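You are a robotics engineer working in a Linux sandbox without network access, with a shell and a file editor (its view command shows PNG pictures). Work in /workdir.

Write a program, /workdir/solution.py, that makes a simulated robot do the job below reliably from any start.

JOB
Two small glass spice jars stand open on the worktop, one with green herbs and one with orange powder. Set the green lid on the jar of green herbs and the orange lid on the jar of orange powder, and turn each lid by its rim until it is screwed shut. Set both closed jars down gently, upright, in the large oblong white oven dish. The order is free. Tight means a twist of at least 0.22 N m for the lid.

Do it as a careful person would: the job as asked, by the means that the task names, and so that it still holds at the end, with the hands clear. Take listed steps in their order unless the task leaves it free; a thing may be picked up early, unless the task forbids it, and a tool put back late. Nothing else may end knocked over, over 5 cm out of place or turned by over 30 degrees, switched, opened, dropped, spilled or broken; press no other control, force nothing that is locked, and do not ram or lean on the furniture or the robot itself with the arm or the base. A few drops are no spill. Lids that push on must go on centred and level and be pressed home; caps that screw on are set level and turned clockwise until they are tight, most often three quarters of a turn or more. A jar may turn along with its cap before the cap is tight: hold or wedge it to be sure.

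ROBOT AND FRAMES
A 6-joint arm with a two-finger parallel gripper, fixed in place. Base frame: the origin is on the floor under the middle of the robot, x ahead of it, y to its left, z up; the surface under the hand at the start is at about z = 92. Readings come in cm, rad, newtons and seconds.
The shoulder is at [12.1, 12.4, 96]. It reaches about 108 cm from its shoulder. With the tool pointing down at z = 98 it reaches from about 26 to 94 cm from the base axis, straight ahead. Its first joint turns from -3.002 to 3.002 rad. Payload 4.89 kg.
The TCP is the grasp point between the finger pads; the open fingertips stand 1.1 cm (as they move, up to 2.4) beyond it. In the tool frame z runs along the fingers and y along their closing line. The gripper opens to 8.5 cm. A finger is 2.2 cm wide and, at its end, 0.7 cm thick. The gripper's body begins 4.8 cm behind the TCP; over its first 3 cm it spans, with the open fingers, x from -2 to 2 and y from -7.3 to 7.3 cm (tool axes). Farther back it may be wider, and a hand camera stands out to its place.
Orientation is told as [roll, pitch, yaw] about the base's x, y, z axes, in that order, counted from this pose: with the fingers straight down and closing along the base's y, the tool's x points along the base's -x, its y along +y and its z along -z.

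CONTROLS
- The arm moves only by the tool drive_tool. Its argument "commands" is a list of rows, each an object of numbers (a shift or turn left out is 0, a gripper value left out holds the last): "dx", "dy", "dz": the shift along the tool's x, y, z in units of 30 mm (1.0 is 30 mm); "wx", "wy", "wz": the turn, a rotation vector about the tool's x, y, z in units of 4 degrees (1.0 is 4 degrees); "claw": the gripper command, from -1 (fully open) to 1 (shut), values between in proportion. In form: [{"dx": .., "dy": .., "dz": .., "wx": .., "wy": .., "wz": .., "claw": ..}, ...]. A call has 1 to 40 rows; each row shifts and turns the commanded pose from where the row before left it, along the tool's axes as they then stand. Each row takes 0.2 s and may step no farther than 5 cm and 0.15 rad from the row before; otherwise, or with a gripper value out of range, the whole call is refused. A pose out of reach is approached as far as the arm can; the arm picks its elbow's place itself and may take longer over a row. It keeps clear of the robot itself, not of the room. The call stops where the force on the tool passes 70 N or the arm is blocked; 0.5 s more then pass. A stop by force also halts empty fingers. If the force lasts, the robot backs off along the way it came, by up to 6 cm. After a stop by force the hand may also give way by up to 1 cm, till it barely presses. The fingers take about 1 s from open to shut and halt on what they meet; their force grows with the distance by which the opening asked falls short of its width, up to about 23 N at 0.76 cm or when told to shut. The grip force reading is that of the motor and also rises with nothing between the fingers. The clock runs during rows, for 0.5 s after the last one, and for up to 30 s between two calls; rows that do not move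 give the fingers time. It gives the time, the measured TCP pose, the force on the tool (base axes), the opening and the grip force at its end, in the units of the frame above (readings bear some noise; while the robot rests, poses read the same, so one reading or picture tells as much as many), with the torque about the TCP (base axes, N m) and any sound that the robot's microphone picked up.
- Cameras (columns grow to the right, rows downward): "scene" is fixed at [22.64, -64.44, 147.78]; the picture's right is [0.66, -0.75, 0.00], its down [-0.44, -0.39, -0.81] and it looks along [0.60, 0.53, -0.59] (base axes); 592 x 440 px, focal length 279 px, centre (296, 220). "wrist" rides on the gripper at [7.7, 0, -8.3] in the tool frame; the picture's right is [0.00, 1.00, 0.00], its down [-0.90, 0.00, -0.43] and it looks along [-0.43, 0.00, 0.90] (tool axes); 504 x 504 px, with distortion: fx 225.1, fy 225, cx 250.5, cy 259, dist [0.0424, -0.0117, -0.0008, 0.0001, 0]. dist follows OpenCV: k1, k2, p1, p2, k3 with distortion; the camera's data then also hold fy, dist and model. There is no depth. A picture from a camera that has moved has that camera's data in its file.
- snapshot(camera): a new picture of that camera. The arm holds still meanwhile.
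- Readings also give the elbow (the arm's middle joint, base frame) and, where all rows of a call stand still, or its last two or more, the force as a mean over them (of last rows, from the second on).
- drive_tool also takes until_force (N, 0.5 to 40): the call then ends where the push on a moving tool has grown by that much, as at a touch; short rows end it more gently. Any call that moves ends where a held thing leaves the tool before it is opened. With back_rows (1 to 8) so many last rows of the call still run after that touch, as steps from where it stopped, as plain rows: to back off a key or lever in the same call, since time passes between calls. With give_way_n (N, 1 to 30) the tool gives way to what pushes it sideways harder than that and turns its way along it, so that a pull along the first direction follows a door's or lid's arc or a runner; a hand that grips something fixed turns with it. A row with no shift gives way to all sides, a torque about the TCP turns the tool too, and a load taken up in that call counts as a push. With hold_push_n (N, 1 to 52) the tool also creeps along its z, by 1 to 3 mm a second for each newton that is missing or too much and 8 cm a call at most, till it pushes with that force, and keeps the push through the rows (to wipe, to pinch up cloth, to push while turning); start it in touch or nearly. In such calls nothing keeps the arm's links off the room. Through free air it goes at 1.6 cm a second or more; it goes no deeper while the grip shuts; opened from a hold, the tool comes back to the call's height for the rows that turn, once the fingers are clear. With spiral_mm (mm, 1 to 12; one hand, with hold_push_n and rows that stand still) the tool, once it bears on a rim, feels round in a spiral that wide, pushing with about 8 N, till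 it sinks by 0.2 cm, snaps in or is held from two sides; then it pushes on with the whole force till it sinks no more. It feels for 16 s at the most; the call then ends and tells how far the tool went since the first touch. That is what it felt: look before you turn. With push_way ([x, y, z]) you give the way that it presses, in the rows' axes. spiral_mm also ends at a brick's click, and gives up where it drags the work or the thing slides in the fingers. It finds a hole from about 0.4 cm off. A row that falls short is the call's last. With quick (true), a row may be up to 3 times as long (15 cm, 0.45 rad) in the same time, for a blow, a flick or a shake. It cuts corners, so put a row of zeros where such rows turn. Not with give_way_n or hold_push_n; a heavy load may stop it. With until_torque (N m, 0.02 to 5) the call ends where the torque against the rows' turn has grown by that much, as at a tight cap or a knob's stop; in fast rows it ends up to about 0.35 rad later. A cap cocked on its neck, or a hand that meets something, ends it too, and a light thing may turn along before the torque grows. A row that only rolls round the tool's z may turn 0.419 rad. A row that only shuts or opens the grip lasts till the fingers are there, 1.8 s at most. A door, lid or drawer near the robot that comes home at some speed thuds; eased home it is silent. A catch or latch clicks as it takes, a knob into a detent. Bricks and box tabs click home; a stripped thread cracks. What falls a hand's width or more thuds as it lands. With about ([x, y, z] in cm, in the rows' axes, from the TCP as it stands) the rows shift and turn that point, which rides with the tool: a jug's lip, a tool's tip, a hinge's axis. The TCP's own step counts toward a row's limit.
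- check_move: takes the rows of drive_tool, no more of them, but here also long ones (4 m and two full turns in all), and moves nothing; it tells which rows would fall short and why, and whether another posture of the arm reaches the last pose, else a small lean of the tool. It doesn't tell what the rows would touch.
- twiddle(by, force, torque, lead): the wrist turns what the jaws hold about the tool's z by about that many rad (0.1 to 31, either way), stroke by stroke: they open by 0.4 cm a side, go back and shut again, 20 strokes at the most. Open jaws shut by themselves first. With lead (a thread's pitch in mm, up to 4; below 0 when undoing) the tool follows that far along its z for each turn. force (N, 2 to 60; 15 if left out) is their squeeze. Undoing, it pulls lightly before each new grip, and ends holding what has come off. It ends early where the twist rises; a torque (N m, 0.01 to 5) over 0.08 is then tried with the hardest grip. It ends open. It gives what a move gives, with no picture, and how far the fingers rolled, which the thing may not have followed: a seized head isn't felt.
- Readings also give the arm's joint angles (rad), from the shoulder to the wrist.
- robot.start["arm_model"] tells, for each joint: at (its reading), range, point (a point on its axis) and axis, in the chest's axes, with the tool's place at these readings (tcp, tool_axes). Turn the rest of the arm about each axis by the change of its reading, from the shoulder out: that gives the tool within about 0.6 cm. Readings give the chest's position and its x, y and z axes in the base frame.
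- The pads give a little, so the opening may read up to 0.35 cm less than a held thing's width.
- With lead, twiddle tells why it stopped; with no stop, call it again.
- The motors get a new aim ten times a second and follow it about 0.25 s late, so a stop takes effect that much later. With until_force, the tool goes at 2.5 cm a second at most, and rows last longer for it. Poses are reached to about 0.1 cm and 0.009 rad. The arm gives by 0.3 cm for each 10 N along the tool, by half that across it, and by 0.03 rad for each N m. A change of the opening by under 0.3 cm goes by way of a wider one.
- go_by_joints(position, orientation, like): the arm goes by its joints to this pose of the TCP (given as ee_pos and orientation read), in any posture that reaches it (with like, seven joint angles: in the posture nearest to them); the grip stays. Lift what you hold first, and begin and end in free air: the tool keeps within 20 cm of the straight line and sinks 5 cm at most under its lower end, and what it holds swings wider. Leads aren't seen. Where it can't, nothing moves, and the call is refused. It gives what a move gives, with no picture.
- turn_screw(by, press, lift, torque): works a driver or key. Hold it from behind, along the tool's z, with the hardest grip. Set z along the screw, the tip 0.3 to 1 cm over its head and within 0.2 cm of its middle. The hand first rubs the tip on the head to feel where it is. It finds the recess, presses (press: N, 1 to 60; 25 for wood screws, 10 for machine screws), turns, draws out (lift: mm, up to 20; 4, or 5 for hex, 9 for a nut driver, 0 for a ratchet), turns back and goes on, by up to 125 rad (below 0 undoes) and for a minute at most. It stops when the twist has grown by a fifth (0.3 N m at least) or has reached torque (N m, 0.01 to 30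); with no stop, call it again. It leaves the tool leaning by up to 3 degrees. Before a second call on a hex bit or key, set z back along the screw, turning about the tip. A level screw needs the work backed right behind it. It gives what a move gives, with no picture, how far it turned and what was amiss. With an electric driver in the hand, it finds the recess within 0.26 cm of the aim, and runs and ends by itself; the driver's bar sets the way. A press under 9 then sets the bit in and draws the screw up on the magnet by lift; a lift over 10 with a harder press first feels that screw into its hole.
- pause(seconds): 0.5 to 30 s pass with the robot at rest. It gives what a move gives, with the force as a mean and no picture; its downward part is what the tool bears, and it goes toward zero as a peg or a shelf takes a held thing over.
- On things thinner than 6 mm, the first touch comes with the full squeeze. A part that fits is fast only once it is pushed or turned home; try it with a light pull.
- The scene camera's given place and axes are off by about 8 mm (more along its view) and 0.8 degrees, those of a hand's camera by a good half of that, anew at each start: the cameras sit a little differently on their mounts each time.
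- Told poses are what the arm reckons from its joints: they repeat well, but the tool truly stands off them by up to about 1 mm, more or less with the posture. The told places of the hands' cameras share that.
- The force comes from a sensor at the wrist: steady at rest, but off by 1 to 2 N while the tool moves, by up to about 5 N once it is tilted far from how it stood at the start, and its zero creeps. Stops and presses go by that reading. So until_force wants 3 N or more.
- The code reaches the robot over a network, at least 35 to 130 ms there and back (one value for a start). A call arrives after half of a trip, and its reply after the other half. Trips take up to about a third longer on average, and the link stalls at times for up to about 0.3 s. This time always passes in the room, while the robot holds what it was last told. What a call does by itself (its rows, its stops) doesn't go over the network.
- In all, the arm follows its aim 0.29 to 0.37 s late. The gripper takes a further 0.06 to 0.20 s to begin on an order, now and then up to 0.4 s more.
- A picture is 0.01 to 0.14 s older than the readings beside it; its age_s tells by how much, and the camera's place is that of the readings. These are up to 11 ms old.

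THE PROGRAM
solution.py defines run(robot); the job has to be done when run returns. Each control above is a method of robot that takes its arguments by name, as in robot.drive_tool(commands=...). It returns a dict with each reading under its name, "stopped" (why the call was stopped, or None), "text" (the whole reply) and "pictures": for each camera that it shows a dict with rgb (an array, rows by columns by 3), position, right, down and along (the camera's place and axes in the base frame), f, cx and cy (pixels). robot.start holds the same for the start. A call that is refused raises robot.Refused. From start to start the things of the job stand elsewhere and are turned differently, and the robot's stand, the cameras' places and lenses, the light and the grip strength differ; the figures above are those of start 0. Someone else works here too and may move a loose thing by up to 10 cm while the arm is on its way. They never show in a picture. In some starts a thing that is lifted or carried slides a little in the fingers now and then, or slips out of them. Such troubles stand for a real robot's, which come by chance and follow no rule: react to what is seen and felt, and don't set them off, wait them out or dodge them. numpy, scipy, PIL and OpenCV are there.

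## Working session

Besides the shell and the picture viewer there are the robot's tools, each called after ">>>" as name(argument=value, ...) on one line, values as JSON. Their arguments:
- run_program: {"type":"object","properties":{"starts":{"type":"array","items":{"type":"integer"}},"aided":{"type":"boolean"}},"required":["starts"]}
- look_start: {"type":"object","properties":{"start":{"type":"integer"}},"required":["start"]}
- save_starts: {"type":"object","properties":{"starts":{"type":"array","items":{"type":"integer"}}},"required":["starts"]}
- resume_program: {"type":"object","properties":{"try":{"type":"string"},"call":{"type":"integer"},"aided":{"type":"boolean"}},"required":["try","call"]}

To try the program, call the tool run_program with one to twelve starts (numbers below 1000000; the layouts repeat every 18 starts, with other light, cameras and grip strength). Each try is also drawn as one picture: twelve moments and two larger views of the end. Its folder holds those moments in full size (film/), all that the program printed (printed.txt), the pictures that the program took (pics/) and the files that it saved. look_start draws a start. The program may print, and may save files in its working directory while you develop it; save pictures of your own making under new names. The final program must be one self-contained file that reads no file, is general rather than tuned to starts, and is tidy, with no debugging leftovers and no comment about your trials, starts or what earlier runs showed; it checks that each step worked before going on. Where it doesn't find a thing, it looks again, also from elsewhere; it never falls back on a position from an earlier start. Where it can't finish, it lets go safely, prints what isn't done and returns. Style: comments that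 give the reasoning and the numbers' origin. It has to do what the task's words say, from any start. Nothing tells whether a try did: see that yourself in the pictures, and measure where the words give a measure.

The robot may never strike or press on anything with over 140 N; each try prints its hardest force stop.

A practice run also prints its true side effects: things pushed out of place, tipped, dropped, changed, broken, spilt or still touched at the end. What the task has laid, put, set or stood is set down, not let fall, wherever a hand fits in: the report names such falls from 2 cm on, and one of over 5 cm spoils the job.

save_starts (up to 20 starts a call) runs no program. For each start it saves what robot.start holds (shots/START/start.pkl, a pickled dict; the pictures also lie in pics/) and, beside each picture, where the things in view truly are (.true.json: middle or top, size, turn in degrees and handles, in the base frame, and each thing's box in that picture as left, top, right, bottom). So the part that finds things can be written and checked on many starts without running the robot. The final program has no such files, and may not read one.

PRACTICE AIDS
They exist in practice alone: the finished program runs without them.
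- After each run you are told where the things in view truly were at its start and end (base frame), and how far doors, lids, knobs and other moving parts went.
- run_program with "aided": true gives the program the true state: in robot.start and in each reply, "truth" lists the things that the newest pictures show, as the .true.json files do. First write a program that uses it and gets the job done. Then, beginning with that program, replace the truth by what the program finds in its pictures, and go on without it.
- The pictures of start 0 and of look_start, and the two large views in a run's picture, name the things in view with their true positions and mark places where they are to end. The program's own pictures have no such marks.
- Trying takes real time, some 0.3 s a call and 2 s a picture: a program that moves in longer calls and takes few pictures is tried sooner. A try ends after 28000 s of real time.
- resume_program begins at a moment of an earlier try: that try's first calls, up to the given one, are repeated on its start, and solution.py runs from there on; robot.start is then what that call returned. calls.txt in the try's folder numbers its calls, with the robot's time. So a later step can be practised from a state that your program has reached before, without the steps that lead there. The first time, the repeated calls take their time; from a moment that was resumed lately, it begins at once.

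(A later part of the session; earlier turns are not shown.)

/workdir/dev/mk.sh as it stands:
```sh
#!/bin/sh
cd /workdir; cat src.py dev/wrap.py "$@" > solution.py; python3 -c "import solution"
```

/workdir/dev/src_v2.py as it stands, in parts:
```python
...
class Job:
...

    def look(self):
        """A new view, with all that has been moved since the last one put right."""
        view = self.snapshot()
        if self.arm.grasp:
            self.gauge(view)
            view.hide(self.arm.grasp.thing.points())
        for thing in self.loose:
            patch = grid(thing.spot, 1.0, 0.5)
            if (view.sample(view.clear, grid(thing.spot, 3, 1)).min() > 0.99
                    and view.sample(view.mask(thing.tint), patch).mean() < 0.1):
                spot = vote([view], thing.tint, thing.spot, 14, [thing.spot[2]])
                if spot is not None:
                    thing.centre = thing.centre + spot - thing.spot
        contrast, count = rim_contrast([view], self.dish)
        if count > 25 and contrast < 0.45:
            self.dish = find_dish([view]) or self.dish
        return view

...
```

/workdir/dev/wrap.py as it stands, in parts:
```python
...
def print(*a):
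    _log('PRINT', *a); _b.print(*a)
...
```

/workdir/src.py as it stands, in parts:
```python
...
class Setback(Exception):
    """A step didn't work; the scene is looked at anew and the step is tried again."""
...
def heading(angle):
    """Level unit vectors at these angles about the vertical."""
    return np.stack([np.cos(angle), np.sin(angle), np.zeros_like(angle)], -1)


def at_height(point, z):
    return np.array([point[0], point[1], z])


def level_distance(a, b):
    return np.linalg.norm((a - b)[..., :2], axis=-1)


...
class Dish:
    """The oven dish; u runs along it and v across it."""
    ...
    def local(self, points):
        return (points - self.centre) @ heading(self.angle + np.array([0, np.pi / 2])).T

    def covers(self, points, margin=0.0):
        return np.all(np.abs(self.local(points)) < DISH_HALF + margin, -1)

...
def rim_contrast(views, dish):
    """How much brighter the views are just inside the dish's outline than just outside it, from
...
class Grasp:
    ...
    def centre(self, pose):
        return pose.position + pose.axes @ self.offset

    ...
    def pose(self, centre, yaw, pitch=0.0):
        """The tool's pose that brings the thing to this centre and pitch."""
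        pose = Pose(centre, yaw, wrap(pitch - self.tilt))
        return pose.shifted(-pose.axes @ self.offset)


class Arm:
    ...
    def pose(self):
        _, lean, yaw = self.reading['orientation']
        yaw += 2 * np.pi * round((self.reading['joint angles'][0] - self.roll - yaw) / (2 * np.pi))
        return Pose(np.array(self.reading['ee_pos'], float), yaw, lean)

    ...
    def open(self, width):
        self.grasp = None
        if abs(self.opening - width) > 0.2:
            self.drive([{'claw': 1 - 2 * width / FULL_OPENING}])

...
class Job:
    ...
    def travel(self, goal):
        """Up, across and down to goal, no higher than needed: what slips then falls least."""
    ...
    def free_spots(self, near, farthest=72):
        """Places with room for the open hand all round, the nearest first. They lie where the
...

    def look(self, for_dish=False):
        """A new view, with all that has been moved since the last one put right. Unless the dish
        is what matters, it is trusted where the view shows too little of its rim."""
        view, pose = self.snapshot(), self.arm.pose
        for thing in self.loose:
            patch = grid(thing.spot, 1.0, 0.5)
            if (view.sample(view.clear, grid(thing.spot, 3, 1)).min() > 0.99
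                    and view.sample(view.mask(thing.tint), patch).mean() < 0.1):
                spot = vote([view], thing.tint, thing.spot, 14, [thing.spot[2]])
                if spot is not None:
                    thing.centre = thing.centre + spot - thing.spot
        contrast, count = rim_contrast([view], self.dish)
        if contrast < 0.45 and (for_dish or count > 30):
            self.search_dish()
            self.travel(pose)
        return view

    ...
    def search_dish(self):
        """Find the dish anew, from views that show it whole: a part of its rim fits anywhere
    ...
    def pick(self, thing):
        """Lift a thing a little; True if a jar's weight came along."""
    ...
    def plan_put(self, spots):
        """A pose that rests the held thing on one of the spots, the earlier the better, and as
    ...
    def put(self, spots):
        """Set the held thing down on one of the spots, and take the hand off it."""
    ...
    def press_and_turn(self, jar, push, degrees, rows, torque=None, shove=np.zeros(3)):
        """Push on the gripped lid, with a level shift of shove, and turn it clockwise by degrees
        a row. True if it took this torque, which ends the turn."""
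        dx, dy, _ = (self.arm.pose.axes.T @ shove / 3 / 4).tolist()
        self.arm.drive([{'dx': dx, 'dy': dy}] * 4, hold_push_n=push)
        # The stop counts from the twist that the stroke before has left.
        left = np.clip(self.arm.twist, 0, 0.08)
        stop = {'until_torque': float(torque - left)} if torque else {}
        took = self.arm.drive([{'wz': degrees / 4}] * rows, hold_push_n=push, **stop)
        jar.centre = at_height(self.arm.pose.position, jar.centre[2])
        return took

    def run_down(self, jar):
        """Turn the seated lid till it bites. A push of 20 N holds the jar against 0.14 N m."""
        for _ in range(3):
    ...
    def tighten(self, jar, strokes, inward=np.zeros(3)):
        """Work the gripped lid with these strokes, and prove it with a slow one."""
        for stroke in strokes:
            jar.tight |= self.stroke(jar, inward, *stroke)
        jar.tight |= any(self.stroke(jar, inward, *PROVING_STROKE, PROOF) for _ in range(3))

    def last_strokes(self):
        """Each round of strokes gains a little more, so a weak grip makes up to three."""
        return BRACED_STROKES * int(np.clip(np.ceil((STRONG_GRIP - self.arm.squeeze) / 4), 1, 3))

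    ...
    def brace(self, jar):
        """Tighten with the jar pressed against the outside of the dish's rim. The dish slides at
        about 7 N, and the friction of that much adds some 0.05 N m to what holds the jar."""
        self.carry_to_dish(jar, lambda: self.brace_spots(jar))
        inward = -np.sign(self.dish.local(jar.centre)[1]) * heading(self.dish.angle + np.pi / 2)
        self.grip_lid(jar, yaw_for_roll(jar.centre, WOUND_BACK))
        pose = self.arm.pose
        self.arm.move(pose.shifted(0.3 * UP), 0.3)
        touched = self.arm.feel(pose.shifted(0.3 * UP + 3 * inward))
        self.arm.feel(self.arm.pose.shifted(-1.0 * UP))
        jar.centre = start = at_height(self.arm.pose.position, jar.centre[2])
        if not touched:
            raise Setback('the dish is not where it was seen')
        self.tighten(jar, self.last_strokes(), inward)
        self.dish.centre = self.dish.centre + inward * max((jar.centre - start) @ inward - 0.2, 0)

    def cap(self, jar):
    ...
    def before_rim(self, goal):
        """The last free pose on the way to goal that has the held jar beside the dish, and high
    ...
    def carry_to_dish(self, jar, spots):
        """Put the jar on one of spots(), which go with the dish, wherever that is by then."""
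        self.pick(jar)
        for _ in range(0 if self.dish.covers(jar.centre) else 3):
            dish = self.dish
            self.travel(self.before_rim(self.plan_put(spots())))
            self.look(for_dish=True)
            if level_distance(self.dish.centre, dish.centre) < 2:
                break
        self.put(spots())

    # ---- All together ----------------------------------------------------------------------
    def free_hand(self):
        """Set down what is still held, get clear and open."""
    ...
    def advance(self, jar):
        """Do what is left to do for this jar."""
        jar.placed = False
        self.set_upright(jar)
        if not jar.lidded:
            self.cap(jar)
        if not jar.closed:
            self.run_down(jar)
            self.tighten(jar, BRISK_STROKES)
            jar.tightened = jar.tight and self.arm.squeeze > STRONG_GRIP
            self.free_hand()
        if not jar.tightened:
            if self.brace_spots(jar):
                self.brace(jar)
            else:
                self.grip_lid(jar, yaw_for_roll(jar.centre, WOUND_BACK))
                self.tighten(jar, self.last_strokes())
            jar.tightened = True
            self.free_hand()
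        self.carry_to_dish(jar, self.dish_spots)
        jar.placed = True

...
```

>>> run_program(starts=[110,111,112,113,114,115,116,117], aided=true)

```text
start 110: the program ran to its end; ended at 355 s after 219 calls; force stops 0; side effects: none; picture: runs/069_start110/film.png
truly, at the start (base frame, cm): spice jar middle [84.5, -17.0, 97.0], turned 89.0 degrees; spice jar middle [56.4, -5.4, 97.0], turned -127.0 degrees; oven dish middle [52.1, -35.4, 95.0], turned -93.0 degrees; lid middle [65.0, 9.9, 92.9], turned -45.0 degrees
truly, at the end (base frame, cm): spice jar middle [52.3, -30.5, 97.6], turned -138.0 degrees; spice jar middle [51.9, -40.5, 97.6], turned -7.0 degrees; oven dish middle [52.1, -35.4, 95.0], turned -93.0 degrees; lid middle [51.9, -40.5, 102.1], turned 84.0 degrees; lid middle [52.3, -30.5, 102.1], turned 45.0 degrees; ring-pull sweet pepper tuna can middle [81.8, -57.1, 98.4], turned -51.0 degrees; ring-pull hot pepper tuna can middle [81.9, -57.1, 94.1], turned -47.0 degrees
truly, parts that move: sweet pepper tuna can ring pull turns from 0 (shut) to 95 (open) degrees: -0 at the start, -0 to -0 on the way, -0 at the end; unsalted corn tuna can ring pull turns from 0 (shut) to 95 (open) degrees: -0 at the start, -0 to -0 on the way, -0 at the end; cutlery drawer slides from 0 (shut) to 400 (open) mm: 0 at the start, 0 to 0 on the way, 0 at the end; towel drawer slides from 0 (shut) to 400 (open) mm: 0 at the start, 0 to 0 on the way, 0 at the end
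[o 260 True G40]
[g 265 True G41]
The jar of orange powder is done.
The jar of green herbs is done.

start 111: the program ran to its end; ended at 455 s after 270 calls; force stops 0; side effects: none; picture: runs/069_start111/film.png
truly, at the start (base frame, cm): spice jar middle [91.6, -24.2, 97.0], turned -151.0 degrees; spice jar middle [73.1, -18.5, 97.0], turned -172.0 degrees; oven dish middle [52.2, -51.0, 95.0], turned -1.0 degrees; lid middle [72.1, 2.9, 92.9], turned -45.0 degrees
truly, at the end (base frame, cm): spice jar middle [57.5, -50.8, 97.6], turned -61.0 degrees; spice jar middle [47.1, -50.8, 97.6], turned -51.0 degrees; oven dish middle [52.2, -51.0, 95.0], turned -1.0 degrees; lid middle [47.1, -50.8, 102.1], turned 80.0 degrees; lid middle [57.5, -50.8, 102.1], turned 160.0 degrees; sweet pepper tuna can lid middle [88.9, -64.2, 100.2], turned -51.0 degrees; ring-pull sweet pepper tuna can middle [88.9, -64.2, 98.4], turned -51.0 degrees
truly, parts that move: sweet pepper tuna can ring pull turns from 0 (shut) to 95 (open) degrees: -0 at the start, -0 to -0 on the way, -0 at the end; cutlery drawer slides from 0 (shut) to 400 (open) mm: 0 at the start, 0 to 0 on the way, 0 at the end; towel drawer slides from 0 (shut) to 400 (open) mm: 0 at the start, 0 to 0 on the way, 0 at the end
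[o 264 True G43]
[g 261 True G43]
The jar of orange powder is done.
The jar of green herbs is done.

start 112: the program ran to its end; ended at 380 s after 237 calls; force stops 0; side effects: none; picture: runs/069_start112/film.png
truly, at the start (base frame, cm): spice jar middle [70.4, -18.4, 97.0], turned -140.0 degrees; spice jar middle [68.2, -5.1, 97.0], turned -79.0 degrees; oven dish middle [55.4, -29.9, 95.0], turned -33.0 degrees; lid middle [65.0, 9.9, 92.9], turned -45.0 degrees
truly, at the end (base frame, cm): spice jar middle [59.5, -32.7, 97.6], turned -4.0 degrees; spice jar middle [51.2, -27.3, 97.6], turned 56.0 degrees; oven dish middle [55.4, -29.9, 95.0], turned -33.0 degrees; lid middle [59.5, -32.7, 102.1], turned 12.0 degrees; lid middle [51.2, -27.3, 102.1], turned 103.0 degrees; sweet pepper tuna can lid middle [81.8, -57.1, 100.2], turned -51.0 degrees; ring-pull sweet pepper tuna can middle [81.8, -57.1, 98.4], turned -51.0 degrees; measuring jug middle [94.9, -29.6, 98.3], turned -51.0 degrees
truly, parts that move: sweet pepper tuna can ring pull turns from 0 (shut) to 95 (open) degrees: -0 at the start, -0 to -0 on the way, -0 at the end; unsalted corn tuna can ring pull turns from 0 (shut) to 95 (open) degrees: -0 at the start, -0 to -0 on the way, -0 at the end
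[o 260 True G34]
[g 261 True G34]
The jar of orange powder is done.
The jar of green herbs is done.

start 113: the program ran to its end; ended at 797 s after 484 calls; force stops 0; side effects: none; picture: runs/069_start113/film.png
truly, at the start (base frame, cm): spice jar middle [78.8, -10.1, 97.0], turned -63.0 degrees; spice jar middle [71.1, -3.9, 97.0], turned 119.0 degrees; oven dish middle [50.7, -21.4, 95.0], turned -165.0 degrees
truly, at the end (base frame, cm): spice jar middle [55.8, -22.0, 97.6], turned -14.0 degrees; spice jar middle [46.1, -25.0, 97.6], turned 49.0 degrees; oven dish middle [50.8, -23.8, 95.0], turned -163.0 degrees; lid middle [46.1, -25.0, 102.1], turned -112.0 degrees; lid middle [55.8, -22.0, 102.1], turned 156.0 degrees
truly, parts that move: sweet pepper tuna can ring pull turns from 0 (shut) to 95 (open) degrees: -0 at the start, -0 to -0 on the way, -0 at the end
[o 257 True G26]
[o 259 True G27]
[g 260 True G26]
[g 261 True G28]
The jar of orange powder is done.
The jar of green herbs is done.

start 114: the program ran to its end; ended at 745 s after 445 calls; force stops 0; side effects: none; picture: runs/069_start114/film.png
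truly, at the start (base frame, cm): spice jar middle [82.6, -22.8, 97.0], turned -158.0 degrees; spice jar middle [80.5, -6.9, 97.0], turned 136.0 degrees; oven dish middle [43.0, -38.6, 95.0], turned -59.0 degrees
truly, at the end (base frame, cm): spice jar middle [43.7, -43.5, 97.6], turned -101.0 degrees; spice jar middle [38.6, -35.1, 97.6], turned 123.0 degrees; oven dish middle [40.8, -39.2, 95.0], turned -56.0 degrees; lid middle [38.6, -35.1, 102.1], turned -39.0 degrees; lid middle [43.7, -43.5, 102.1], turned 152.0 degrees
truly, parts that move: sweet pepper tuna can ring pull turns from 0 (shut) to 95 (open) degrees: -0 at the start, -0 to -0 on the way, -0 at the end; cutlery drawer slides from 0 (shut) to 400 (open) mm: 0 at the start, 0 to 0 on the way, 0 at the end; towel drawer slides from 0 (shut) to 400 (open) mm: 0 at the start, 0 to 0 on the way, 0 at the end; unsalted corn tuna can ring pull turns from 0 (shut) to 95 (open) degrees: -0 at the start, -0 to -0 on the way, -0 at the end
[o 258 True G23]
[o 259 True G23]
[g 260 True G23]
Trying again: the jar of green herbs has slid in the fingers.
[g 261 True G23]
The jar of orange powder is done.
The jar of green herbs is done.

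start 115: the program ran to its end; ended at 364 s after 224 calls; force stops 0; side effects: none; picture: runs/069_start115/film.png
truly, at the start (base frame, cm): spice jar middle [86.8, -22.1, 97.0], turned 44.0 degrees; spice jar middle [77.6, -4.9, 97.0], turned 47.0 degrees; oven dish middle [55.9, -43.1, 95.0], turned -160.0 degrees; lid middle [68.6, 6.4, 92.9], turned -45.0 degrees
truly, at the end (base frame, cm): spice jar middle [60.4, -41.6, 97.6], turned 171.0 degrees; spice jar middle [51.0, -44.8, 97.6], turned 171.0 degrees; oven dish middle [55.9, -43.1, 95.0], turned -160.0 degrees; lid middle [51.0, -44.8, 102.1], turned 99.0 degrees; lid middle [60.4, -41.6, 102.1], turned 38.0 degrees; ring-pull sweet pepper tuna can middle [85.3, -60.7, 98.4], turned -51.0 degrees; ring-pull hot pepper tuna can middle [85.4, -60.7, 94.1], turned -47.0 degrees
truly, parts that move: sweet pepper tuna can ring pull turns from 0 (shut) to 95 (open) degrees: -0 at the start, -0 to -0 on the way, -0 at the end; unsalted corn tuna can ring pull turns from 0 (shut) to 95 (open) degrees: -0 at the start, -0 to -0 on the way, -0 at the end
[o 261 True G39]
[g 265 True G39]
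The jar of orange powder is done.
The jar of green herbs is done.

start 116: the program ran to its end; ended at 414 s after 250 calls; force stops 0; side effects: none; picture: runs/069_start116/film.png
truly, at the start (base frame, cm): spice jar middle [70.4, -32.2, 97.0], turned 159.0 degrees; spice jar middle [73.5, -17.7, 97.0], turned -117.0 degrees; oven dish middle [38.3, -35.5, 95.0], turned 125.0 degrees; lid middle [68.6, -0.7, 92.9], turned -45.0 degrees
truly, at the end (base frame, cm): spice jar middle [41.0, -39.7, 97.6], turned -65.0 degrees; spice jar middle [35.4, -31.5, 97.6], turned -4.0 degrees; oven dish middle [38.3, -35.5, 95.0], turned 125.0 degrees; lid middle [41.0, -39.7, 102.1], turned -132.0 degrees; lid middle [35.4, -31.5, 102.1], turned -173.0 degrees
truly, parts that move: cutlery drawer slides from 0 (shut) to 400 (open) mm: 0 at the start, 0 to 0 on the way, 0 at the end; towel drawer slides from 0 (shut) to 400 (open) mm: 0 at the start, 0 to 0 on the way, 0 at the end
[o 262 True G34]
[g 264 True G33]
The jar of orange powder is done.
The jar of green herbs is done.

start 117: the program ran to its end; ended at 451 s after 278 calls; force stops 0; side effects: none; picture: runs/069_start117/film.png
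truly, at the start (base frame, cm): spice jar middle [64.4, -18.4, 97.0], turned 125.0 degrees; spice jar middle [58.8, -6.6, 97.0], turned 175.0 degrees; oven dish middle [41.4, -30.2, 95.0], turned 99.0 degrees; lid middle [65.1, 2.9, 92.9], turned -45.0 degrees
truly, at the end (base frame, cm): spice jar middle [40.7, -25.3, 97.6], turned -108.0 degrees; spice jar middle [41.9, -35.1, 97.6], turned -56.0 degrees; oven dish middle [41.4, -30.2, 95.0], turned 99.0 degrees; lid middle [40.7, -25.3, 102.1], turned -146.0 degrees; lid middle [41.9, -35.1, 102.1], turned 97.0 degrees
truly, parts that move: sweet pepper tuna can ring pull turns from 0 (shut) to 95 (open) degrees: -0 at the start, -0 to -0 on the way, -0 at the end
[o 262 True G34]
[g 263 True G35]
The jar of orange powder is done.
The jar of green herbs is done.
```

```bash
cd /workdir; cat > dev/cross.py <<'E'
import sys,glob,re
for f in sorted(glob.glob(f'runs/{sys.argv[1]}_*/log.txt')):
    L=open(f).read().split('\n'); print('==',f)
    for i,l in enumerate(L):
        if l.strip().startswith('< pick True') :
            out=[]
            for m in L[i+1:i+30]:
                m=m.strip()
                if m.startswith('#') and 'snap' not in m:
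                    g=re.match(r'#(\d+) (\d+) (.*?)t ([\d.]+) (\S+) (\S+) (\S+) o \S+ \S+ (\S+) F (\S+ \S+ \S+)',m)
                    out.append(f"{g[2]}r{'*' if g[3] else ''}({float(g[5]):.0f},{float(g[6]):.0f},{float(g[7]):.1f})")
                    if 'until_f=4' in m: break
                elif m.startswith('rim'): out.append(m)
                elif 'find_dish' in m: out.append('SEARCH')
                elif m.startswith('> put'): out.append('|')
            print('  ',' '.join(out))
E
python3 dev/cross.py 069
```

```text
== runs/069_start110/log.txt
   3r(57,-6,107.6) 5r(55,-17,107.6) | 14r(52,-40,102.2) 40r*(52,-40,99.7)
   3r(85,-17,107.5) 8r(68,-24,107.7) | 11r(52,-31,102.3) 40r*(52,-31,99.7)
== runs/069_start111/log.txt
   3r(73,-19,107.6) 10r(59,-36,107.7) rim [ 0.96 37.  ] | 11r(47,-51,102.3) 40r*(47,-51,99.7)
   | 1r(91,-24,101.4) 8r(75,-18,101.4) 40r*(75,-18,98.9)
   3r(75,-18,107.6) 9r(65,-36,107.7) rim [ 0.98 35.  ] | 10r(57,-51,102.2) 40r*(57,-51,99.8)
== runs/069_start112/log.txt
   3r(69,-5,107.5) 6r(60,-16,107.7) rim [ 0.85 26.  ] | 10r(51,-27,102.2) 40r*(51,-27,99.8)
   3r(71,-19,107.6) 2r(69,-21,107.6) rim [ 0.99 35.  ] | 10r(59,-33,102.3) 40r*(59,-33,99.7)
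== runs/069_start113/log.txt
   3r(71,-4,107.5) 10r(47,-7,107.5) rim [ 0.98 23.14] | 1r(47,-7,107.6) 13r*(47,-7,101.6) 40r*(47,-7,99.1)
   3r(48,-9,107.7) 1r(48,-9,107.6) rim [ 0.84 23.  ] | 10r(46,-24,102.3) 40r*(46,-23,99.7)
   3r(79,-11,107.8) 13r(47,-8,107.5) rim [ 0.81 25.  ] | 1r(47,-8,107.7) 13r*(47,-8,101.7) 40r*(47,-8,99.2)
   3r(49,-11,107.6) 1r(49,-11,107.6) rim [-0.02 25.56] 5r(49,-11,117.9) 6r(51,-23,118.1) rim [ 0.07 70.  ] 18r(51,-23,118.1) rim [ 0.04 73.  ] 18r(51,-23,118.1) rim [ 0.06 64.  ] SEARCH 40r(49,-11,118.1)
== runs/069_start114/log.txt
   3r(81,-7,107.7) 14r(55,-31,107.5) rim [ 0.98 25.  ] | 1r(56,-31,107.6) 12r*(56,-31,101.7) 40r*(56,-31,99.1)
   3r(53,-33,107.6) 1r(53,-33,107.6) rim [ 0.54 25.  ] | 10r(40,-35,102.2) 40r*(40,-35,99.7)
   3r(75,-18,107.6) 10r(55,-31,107.7) rim [ 0.45 25.83] 5r(55,-31,118.0) 6r(42,-39,117.9) rim [ 0.55 72.  ] 18r(42,-39,118.1) rim [ 0.59 66.53] 18r(42,-39,118.0) rim [ 0.5 71. ] SEARCH 31r(55,-31,117.9)
   3r(52,-32,107.5) 1r(52,-32,107.5) rim [ 0.8 25. ] | 10r(44,-44,102.2) 40r*(44,-44,99.7)
== runs/069_start115/log.txt
   3r(78,-6,107.6) 10r(65,-25,107.8) | 13r(51,-45,102.3) 40r*(51,-45,99.8)
   3r(86,-23,107.6) 8r(72,-33,107.6) rim [ 0.92 21.35] | 10r(60,-42,102.3) 40r*(60,-42,99.7)
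== runs/069_start116/log.txt
   3r(74,-18,107.7) 11r(50,-26,107.7) rim [ 1. 31.] | 10r(35,-32,102.3) 40r*(35,-32,99.8)
   3r(71,-33,107.7) 6r(57,-36,107.7) rim [ 0.67 24.78] | 10r(41,-40,102.1) 40r*(41,-40,99.7)
== runs/069_start117/log.txt
   3r(59,-7,107.7) 5r(54,-16,107.7) rim [ 0.99 32.  ] | 13r(42,-35,102.3) 40r*(42,-35,99.8)
   3r(65,-19,107.6) 5r(54,-21,107.6) rim [ 0.99 27.  ] | 10r(40,-25,102.3) 40r*(41,-25,99.7)
```

```bash
cd /workdir && python3 - <<'E'
s=open('src.py').read()
def rep(a,b):
    global s
    assert s.count(a)==1,a
    s=s.replace(a,b)
rep('''    def look(self, for_dish=False):
        """A new view, with all that has been moved since the last one put right. Unless the dish
        is what matters, it is trusted where the view shows too little of its rim."""
''','''    def look(self):
        """A new view, with all that has been moved since the last one put right. The dish is
        searched for only if much of its rim should show, and never with something in hand."""
''')
rep('''        if contrast < 0.45 and (for_dish or count > 30):
''','''        if contrast < 0.45 and count > 30 and not self.arm.grasp:
''')
rep('''        for _ in range(0 if self.dish.covers(jar.centre) else 3):
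            dish = self.dish
            self.travel(self.before_rim(self.plan_put(spots())))
            self.look(for_dish=True)
            if level_distance(self.dish.centre, dish.centre) < 2:
                break
        self.put(spots())
''','''        for _ in range(0 if self.dish.covers(jar.centre) else 2):
            self.travel(self.before_rim(self.plan_put(spots())))
            # A dish that is 8 cm off along the side in view still scores 0.6.
            if rim_contrast([self.look()], self.dish)[0] > 0.6:
                break
            self.put(self.free_spots(jar.centre))
            self.search_dish()
            self.pick(jar)
        self.put(spots())
''')
rep('''        jar.centre = start = at_height(self.arm.pose.position, jar.centre[2])
        if not touched:
            raise Setback('the dish is not where it was seen')
        self.tighten(jar, self.last_strokes(), inward)
        self.dish.centre = self.dish.centre + inward * max((jar.centre - start) @ inward - 0.2, 0)
''','''        jar.centre = at_height(self.arm.pose.position, jar.centre[2])
        if not touched:
            raise Setback('the dish is not where it was seen')
        self.tighten(jar, self.last_strokes(), inward)
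''')
rep('''            jar.tightened = True
            self.free_hand()
''','''            jar.tightened = True
            self.free_hand()
            self.search_dish()      # it gives way a little to a braced jar
''')
open('src.py','w').write(s)
E
awk 'length>100' src.py; cat dev/h_move.py; grep -h -B1 -A1 "rim \[" runs/069_start116/log.txt | cut -c1-120 | tail -20
```

```text
# pretend that things are moved, by shifting where the program believes them to be
_travel = Job.travel; _M = dict(rng=None)
def _travel2(self, goal):
    if len(self.room) and _S['n'] >= 10:
        if _M['rng'] is None: _M['rng'] = np.random.default_rng(int(abs(self.dish.centre[0]) * 1000)); _M['left'] = 6
        rng = _M['rng']
        if _M['left'] and rng.random() < 0.22:
            things = [t for t in self.loose if level_distance(t.centre, self.arm.pose.position) > 6 and not getattr(t, 'placed', False)]
            if not any(j.placed for j in self.jars) and level_distance(self.dish.centre, self.arm.pose.position) > 20: things.append(self.dish)
            near = sorted(things, key=lambda t: level_distance(t.centre, goal.position))
            if near:
                t = near[0] if rng.random() < 0.6 else things[rng.integers(len(things))]
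                d = rng.uniform(3, 10) * heading(np.array(rng.uniform(0, 6.28))); t.centre = t.centre + d; _M['left'] -= 1
                aimed = level_distance(t.centre - d, goal.position) < 9
                _log('MOVED', getattr(t, 'name', 'dish'), d, aimed)
                if aimed: goal = goal.shifted(d).pulled_in()
    return _travel(self, goal)
Job.travel = _travel2
    rim [ 1. 31.]
  > put a15
--
    = fit_lid [V] green lid [ 67.26 -25.48 105.56] [0. 0. 1.] a2 -> [[ 67.32 -25.48 105.56],[0. 0. 1.],0.64]
      rim [ 0.88 21.28]
    = pinpoint V21 <jar of green herbs [ 70.4  -32.09  97.  ] ax[0. 0. 1.]> -> [[ 70.58 -32.27  98.5 ],True]
--
  = fit_lid [V] green lid [ 56.54 -36.   110.  ] [0. 0. 1.] a2 -> [[ 56.76 -35.92 110.  ],[0. 0. 1.],0.70]
    rim [ 0.67 24.78]
  > put a15
--
  #246 snap 25
    rim [ 0.87 69.  ]
  #247 18 t 409.2 38.29 -35.55 118.01 o -0.004 0.004 -1.112 F -0.4 -1.1 -0.6 M 0.17 -0.09 0.02 op 8.51 0.0 j6 -0.002 
  #248 snap 26
    rim [ 0.89 84.  ]
  #249 18 t 413.6 38.29 -35.55 118.01 o -0.002 0.003 0.983 F 0.4 -0.7 -0.3 M 0.12 0.04 0.02 op 8.51 0.0 j6 -2.098 
  #250 snap 27
    rim [ 0.94 82.69]
  = find_dish [V25,V26,V27] -> Dish([ 38.35 -35.52] 125.0)
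```

```bash
cd /workdir && cat > dev/h_dish.py <<'E'

# pretend that the dish is moved while a closed jar is picked, by shifting where it is believed to be
_pick = Job.pick; _D = dict(rng=None, done=set())
def _pick2(self, thing):
    r = _pick(self, thing)
    if isinstance(thing, Jar) and thing.closed and thing.name not in _D['done'] and not any(j.placed for j in self.jars):
        _D['done'].add(thing.name)
        rng = np.random.default_rng(int(abs(self.dish.centre[0]) * 1000))
        while True:
            d = rng.uniform(3, 10) * heading(np.array(rng.uniform(0, 6.28)))
            if not Dish(self.dish.centre + d, self.dish.angle).covers(thing.centre, 3): break
        self.dish.centre = self.dish.centre + d; print('MOVED dish', np.round(self.dish.local(self.dish.centre + d), 1))
    return r
Job.pick = _pick2
E
sh dev/mk.sh dev/h_dish.py
```

```text
(no output)
```

>>> run_program(starts=[110,111,112,113,115,116,117], aided=true)

```text
start 110: the program ran to its end; ended at 425 s after 259 calls; force stops 0; side effects: none; picture: runs/070_start110/film.png
truly, at the start (base frame, cm): spice jar middle [84.5, -17.0, 97.0], turned 89.0 degrees; spice jar middle [56.4, -5.4, 97.0], turned -127.0 degrees; oven dish middle [52.1, -35.4, 95.0], turned -93.0 degrees; lid middle [65.0, 9.9, 92.9], turned -45.0 degrees
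truly, at the end (base frame, cm): spice jar middle [52.4, -30.6, 97.6], turned -118.0 degrees; spice jar middle [52.0, -40.5, 97.6], turned -39.0 degrees; oven dish middle [52.1, -35.4, 95.0], turned -93.0 degrees; lid middle [52.0, -40.5, 102.1], turned 52.0 degrees; lid middle [52.4, -30.6, 102.1], turned 98.0 degrees; ring-pull sweet pepper tuna can middle [81.8, -57.1, 98.4], turned -51.0 degrees; ring-pull hot pepper tuna can middle [81.9, -57.1, 94.1], turned -47.0 degrees
truly, parts that move: sweet pepper tuna can ring pull turns from 0 (shut) to 95 (open) degrees: -0 at the start, -0 to -0 on the way, -0 at the end; unsalted corn tuna can ring pull turns from 0 (shut) to 95 (open) degrees: -0 at the start, -0 to -0 on the way, -0 at the end; cutlery drawer slides from 0 (shut) to 400 (open) mm: 0 at the start, 0 to 0 on the way, 0 at the end; towel drawer slides from 0 (shut) to 400 (open) mm: 0 at the start, 0 to 0 on the way, 0 at the end
[o 261 True G38]
MOVED dish [-1.4  8.5]
[g 267 True G40]
The jar of orange powder is done.
The jar of green herbs is done.

start 111: the program ran to its end; ended at 538 s after 320 calls; force stops 0; side effects: none; picture: runs/070_start111/film.png
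truly, at the start (base frame, cm): spice jar middle [91.6, -24.2, 97.0], turned -151.0 degrees; spice jar middle [73.1, -18.5, 97.0], turned -172.0 degrees; oven dish middle [52.2, -51.0, 95.0], turned -1.0 degrees; lid middle [72.1, 2.9, 92.9], turned -45.0 degrees
truly, at the end (base frame, cm): spice jar middle [57.4, -51.0, 97.6], turned -62.0 degrees; spice jar middle [47.2, -50.9, 97.6], turned -73.0 degrees; oven dish middle [52.2, -51.0, 95.0], turned -1.0 degrees; lid middle [47.2, -50.9, 102.1], turned 60.0 degrees; lid middle [57.4, -51.0, 102.1], turned 85.0 degrees; sweet pepper tuna can lid middle [88.9, -64.2, 100.2], turned -51.0 degrees; ring-pull sweet pepper tuna can middle [88.9, -64.2, 98.4], turned -51.0 degrees
truly, parts that move: sweet pepper tuna can ring pull turns from 0 (shut) to 95 (open) degrees: -0 at the start, -0 to -0 on the way, -0 at the end; cutlery drawer slides from 0 (shut) to 400 (open) mm: 0 at the start, 0 to 0 on the way, 0 at the end; towel drawer slides from 0 (shut) to 400 (open) mm: 0 at the start, 0 to 0 on the way, 0 at the end
[o 263 True G43]
MOVED dish [-3.7 -4.7]
[g 262 True G43]
The jar of orange powder is done.
The jar of green herbs is done.

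start 112: the program ran to its end; ended at 422 s after 260 calls; force stops 0; side effects: none; picture: runs/070_start112/film.png
truly, at the start (base frame, cm): spice jar middle [70.4, -18.4, 97.0], turned -140.0 degrees; spice jar middle [68.2, -5.1, 97.0], turned -79.0 degrees; oven dish middle [55.4, -29.9, 95.0], turned -33.0 degrees; lid middle [65.0, 9.9, 92.9], turned -45.0 degrees
truly, at the end (base frame, cm): spice jar middle [59.7, -32.9, 97.6], turned 23.0 degrees; spice jar middle [51.1, -27.1, 97.6], turned 70.0 degrees; oven dish middle [55.4, -29.9, 95.0], turned -33.0 degrees; lid middle [51.1, -27.1, 102.1], turned 114.0 degrees; lid middle [59.7, -32.9, 102.1], turned 141.0 degrees; sweet pepper tuna can lid middle [81.8, -57.1, 100.2], turned -51.0 degrees; ring-pull sweet pepper tuna can middle [81.8, -57.1, 98.4], turned -51.0 degrees; measuring jug middle [94.9, -29.6, 98.3], turned -51.0 degrees
truly, parts that move: sweet pepper tuna can ring pull turns from 0 (shut) to 95 (open) degrees: -0 at the start, -0 to -0 on the way, -0 at the end; unsalted corn tuna can ring pull turns from 0 (shut) to 95 (open) degrees: -0 at the start, -0 to -0 on the way, -0 at the end
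[o 263 True G34]
MOVED dish [-2.6  1.4]
[g 262 True G34]
The jar of orange powder is done.
The jar of green herbs is done.

start 113: the program ran to its end; ended at 796 s after 480 calls; force stops 0; side effects: none; picture: runs/070_start113/film.png
truly, at the start (base frame, cm): spice jar middle [78.8, -10.1, 97.0], turned -63.0 degrees; spice jar middle [71.1, -3.9, 97.0], turned 119.0 degrees; oven dish middle [50.7, -21.4, 95.0], turned -165.0 degrees
truly, at the end (base frame, cm): spice jar middle [55.4, -20.5, 97.6], turned -87.0 degrees; spice jar middle [45.7, -23.3, 97.6], turned 140.0 degrees; oven dish middle [50.7, -21.9, 95.0], turned -164.0 degrees; lid middle [45.7, -23.3, 102.1], turned -20.0 degrees; lid middle [55.4, -20.5, 102.1], turned -93.0 degrees
truly, parts that move: sweet pepper tuna can ring pull turns from 0 (shut) to 95 (open) degrees: -0 at the start, -0 to -0 on the way, -0 at the end
[o 256 True G28]
MOVED dish [-8.  -1.8]
[o 259 True G28]
[g 259 False G26]
[g 261 True G27]
The jar of orange powder is done.
The jar of green herbs is done.

start 115: the program ran to its end; ended at 516 s after 335 calls; force stops 0; side effects: none; picture: runs/070_start115/film.png
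truly, at the start (base frame, cm): spice jar middle [86.8, -22.1, 97.0], turned 44.0 degrees; spice jar middle [77.6, -4.9, 97.0], turned 47.0 degrees; oven dish middle [55.9, -43.1, 95.0], turned -160.0 degrees; lid middle [68.6, 6.4, 92.9], turned -45.0 degrees
truly, at the end (base frame, cm): spice jar middle [60.4, -41.6, 97.6], turned 173.0 degrees; spice jar middle [51.1, -44.9, 97.6], turned 177.0 degrees; oven dish middle [55.9, -43.1, 95.0], turned -160.0 degrees; lid middle [51.1, -44.9, 102.1], turned 99.0 degrees; lid middle [60.4, -41.6, 102.1], turned 120.0 degrees; ring-pull sweet pepper tuna can middle [85.3, -60.7, 98.4], turned -51.0 degrees; ring-pull hot pepper tuna can middle [85.4, -60.7, 94.1], turned -47.0 degrees
truly, parts that move: sweet pepper tuna can ring pull turns from 0 (shut) to 95 (open) degrees: -0 at the start, -0 to -0 on the way, -0 at the end; unsalted corn tuna can ring pull turns from 0 (shut) to 95 (open) degrees: -0 at the start, -0 to -0 on the way, -0 at the end
[o 264 True G38]
MOVED dish [-2.8  3.5]
Trying again: the jar of orange powder slipped out of the fingers.
[g 266 True G39]
The jar of orange powder is done.
The jar of green herbs is done.

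start 116: the program ran to its end; ended at 472 s after 287 calls; force stops 0; side effects: none; picture: runs/070_start116/film.png
truly, at the start (base frame, cm): spice jar middle [70.4, -32.2, 97.0], turned 159.0 degrees; spice jar middle [73.5, -17.7, 97.0], turned -117.0 degrees; oven dish middle [38.3, -35.5, 95.0], turned 125.0 degrees; lid middle [68.6, -0.7, 92.9], turned -45.0 degrees
truly, at the end (base frame, cm): spice jar middle [41.1, -39.6, 97.6], turned -56.0 degrees; spice jar middle [35.4, -31.4, 97.6], turned 6.0 degrees; oven dish middle [38.3, -35.5, 95.0], turned 125.0 degrees; lid middle [41.1, -39.6, 102.1], turned 129.0 degrees; lid middle [35.4, -31.4, 102.1], turned -161.0 degrees
truly, parts that move: cutlery drawer slides from 0 (shut) to 400 (open) mm: 0 at the start, 0 to 0 on the way, 0 at the end; towel drawer slides from 0 (shut) to 400 (open) mm: 0 at the start, 0 to 0 on the way, 0 at the end
[o 259 True G34]
MOVED dish [2.5 4.4]
[g 265 True G33]
The jar of orange powder is done.
The jar of green herbs is done.

start 117: the program ran to its end; ended at 544 s after 343 calls; force stops 0; side effects: none; picture: runs/070_start117/film.png
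truly, at the start (base frame, cm): spice jar middle [64.4, -18.4, 97.0], turned 125.0 degrees; spice jar middle [58.8, -6.6, 97.0], turned 175.0 degrees; oven dish middle [41.4, -30.2, 95.0], turned 99.0 degrees; lid middle [65.1, 2.9, 92.9], turned -45.0 degrees
truly, at the end (base frame, cm): spice jar middle [40.5, -25.3, 97.6], turned -113.0 degrees; spice jar middle [42.1, -35.2, 97.6], turned -47.0 degrees; oven dish middle [41.4, -30.2, 95.0], turned 99.0 degrees; lid middle [40.5, -25.3, 102.1], turned -139.0 degrees; lid middle [42.1, -35.2, 102.1], turned 107.0 degrees
truly, parts that move: sweet pepper tuna can ring pull turns from 0 (shut) to 95 (open) degrees: -0 at the start, -0 to -0 on the way, -0 at the end
[o 262 True G34]
MOVED dish [4.7 3. ]
[g 264 True G34]
Trying again: the jar of green herbs has slid in the fingers.
The jar of orange powder is done.
The jar of green herbs is done.
```

```bash
cd /workdir && diff dev/src_v5.py src.py; cp src.py dev/src_v6.py; cp src.py solution.py; python3 -c "import solution"
```

```text
638,641c638,643
<     def move(self, goal, step=None, **options):
<         """Go straight to goal, by step a row: 20 cm/s with empty fingers, else 12."""
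<         while True:
<             path = self.pose.line_to(goal, step or (2.5 if self.grasp else 4.0), 0.12)
---
>     def move(self, goal, step=None, via=(), **options):
>         """Go to goal in straight lines, by step a row: 20 cm/s with empty fingers, else 12."""
>         path = [self.pose]
>         for corner in (*via, goal):
>             path += path[-1].line_to(corner, step or (2.5 if self.grasp else 4.0), 0.12)
>         for first in range(1, len(path), 40):
644c646
<             for pose in path[:40]:
---
>             for pose in path[first:first + 40]:
650,652c652,654
<             stopped = self.drive(rows, **options)
<             if stopped or len(path) <= 40:
<                 return stopped
---
>             if self.drive(rows, **options):
>                 return True
>         return False
795a798,805
>         if self.arm.grasp and self.dish.covers(goal.position) and z > goal.position[2] + 0.3:
>             # A fall into the dish from the height of its rim is deep, so the hand sinks as soon
>             # as there is room and goes the rest of the way low.
>             way_back = goal.line_to(first.at(goal.position[2]), 0.5, 0.1)
>             roomy = list(itertools.takewhile(lambda p: self.gap(p, obstacles) >= MARGIN, way_back))
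>             if roomy:
>                 self.arm.move(goal, via=[roomy[-1].at(z).pulled_in(), roomy[-1]])
>                 return
830,832c840,842
<     def look(self, for_dish=False):
<         """A new view, with all that has been moved since the last one put right. Unless the dish
<         is what matters, it is trusted where the view shows too little of its rim."""
---
>     def look(self):
>         """A new view, with all that has been moved since the last one put right. The dish is
>         searched for only if much of its rim should show, and never with something in hand."""
842c852
<         if contrast < 0.45 and (for_dish or count > 30):
---
>         if contrast < 0.45 and count > 30 and not self.arm.grasp:
1298c1308
<         jar.centre = start = at_height(self.arm.pose.position, jar.centre[2])
---
>         jar.centre = at_height(self.arm.pose.position, jar.centre[2])
1302d1311
<         self.dish.centre = self.dish.centre + inward * max((jar.centre - start) @ inward - 0.2, 0)
1328,1331c1337,1351
<         """Places on the dish's floor, well off its walls; 10 cm apart leaves room for the hand."""
<         places = [(5, 0), (-5, 0), (8, 0), (-8, 0), (0, 0)] + list(
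<             itertools.product((-8, -4, 0, 4, 8), (-3.5, 3.5)))
<         return self.dish.world(places, DISH_FLOOR)
---
>         """Places on the dish's floor, well off its walls; 10 cm apart leaves room for the hand.
>         The end away from the other jar comes first, so that neither is lifted over the other."""
>         places = np.array([(5, 0), (-5, 0), (8, 0), (-8, 0), (0, 0),
>                            *itertools.product((-8, -4, 0, 4, 8), (-3.5, 3.5))])
>         other = sum(self.dish.local(jar.centre)[0] for jar in self.jars if jar in self.loose)
>         return self.dish.world(-places if other > 0 else places, DISH_FLOOR)
> 
>     def before_rim(self, goal):
>         """The last free pose on the way to goal that has the held jar beside the dish, and high
>         enough to pass the rim."""
>         goal = goal.shifted((DISH_RIM + HOVER - self.ground(goal.position)) * UP)
>         start, obstacles = self.arm.pose.at(goal.position[2]), self.obstacles()
>         return next((pose for pose in start.line_to(goal, 1.0, 0.15)[::-1]
>                      if not self.dish.covers(pose.position, JAR_RADIUS + 1)
>                      and self.gap(pose, obstacles) >= MARGIN / 2), start).pulled_in()
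1336,1341c1356,1359
<         for _ in range(3):
<             pose, dish = self.plan_put(spots()), self.dish
<             over_rim = DISH_RIM + HOVER - self.ground(pose.position)
<             self.travel(pose.shifted(over_rim * UP).pulled_in())
<             self.look(for_dish=True)
<             if self.dish is dish or level_distance(self.dish.centre, dish.centre) < 2:
---
>         for _ in range(0 if self.dish.covers(jar.centre) else 2):
>             self.travel(self.before_rim(self.plan_put(spots())))
>             # A dish that is 8 cm off along the side in view still scores 0.6.
>             if rim_contrast([self.look()], self.dish)[0] > 0.6:
1342a1361,1363
>             self.put(self.free_spots(jar.centre))
>             self.search_dish()
>             self.pick(jar)
1391a1413
>             self.search_dish()      # it gives way a little to a braced jar
```

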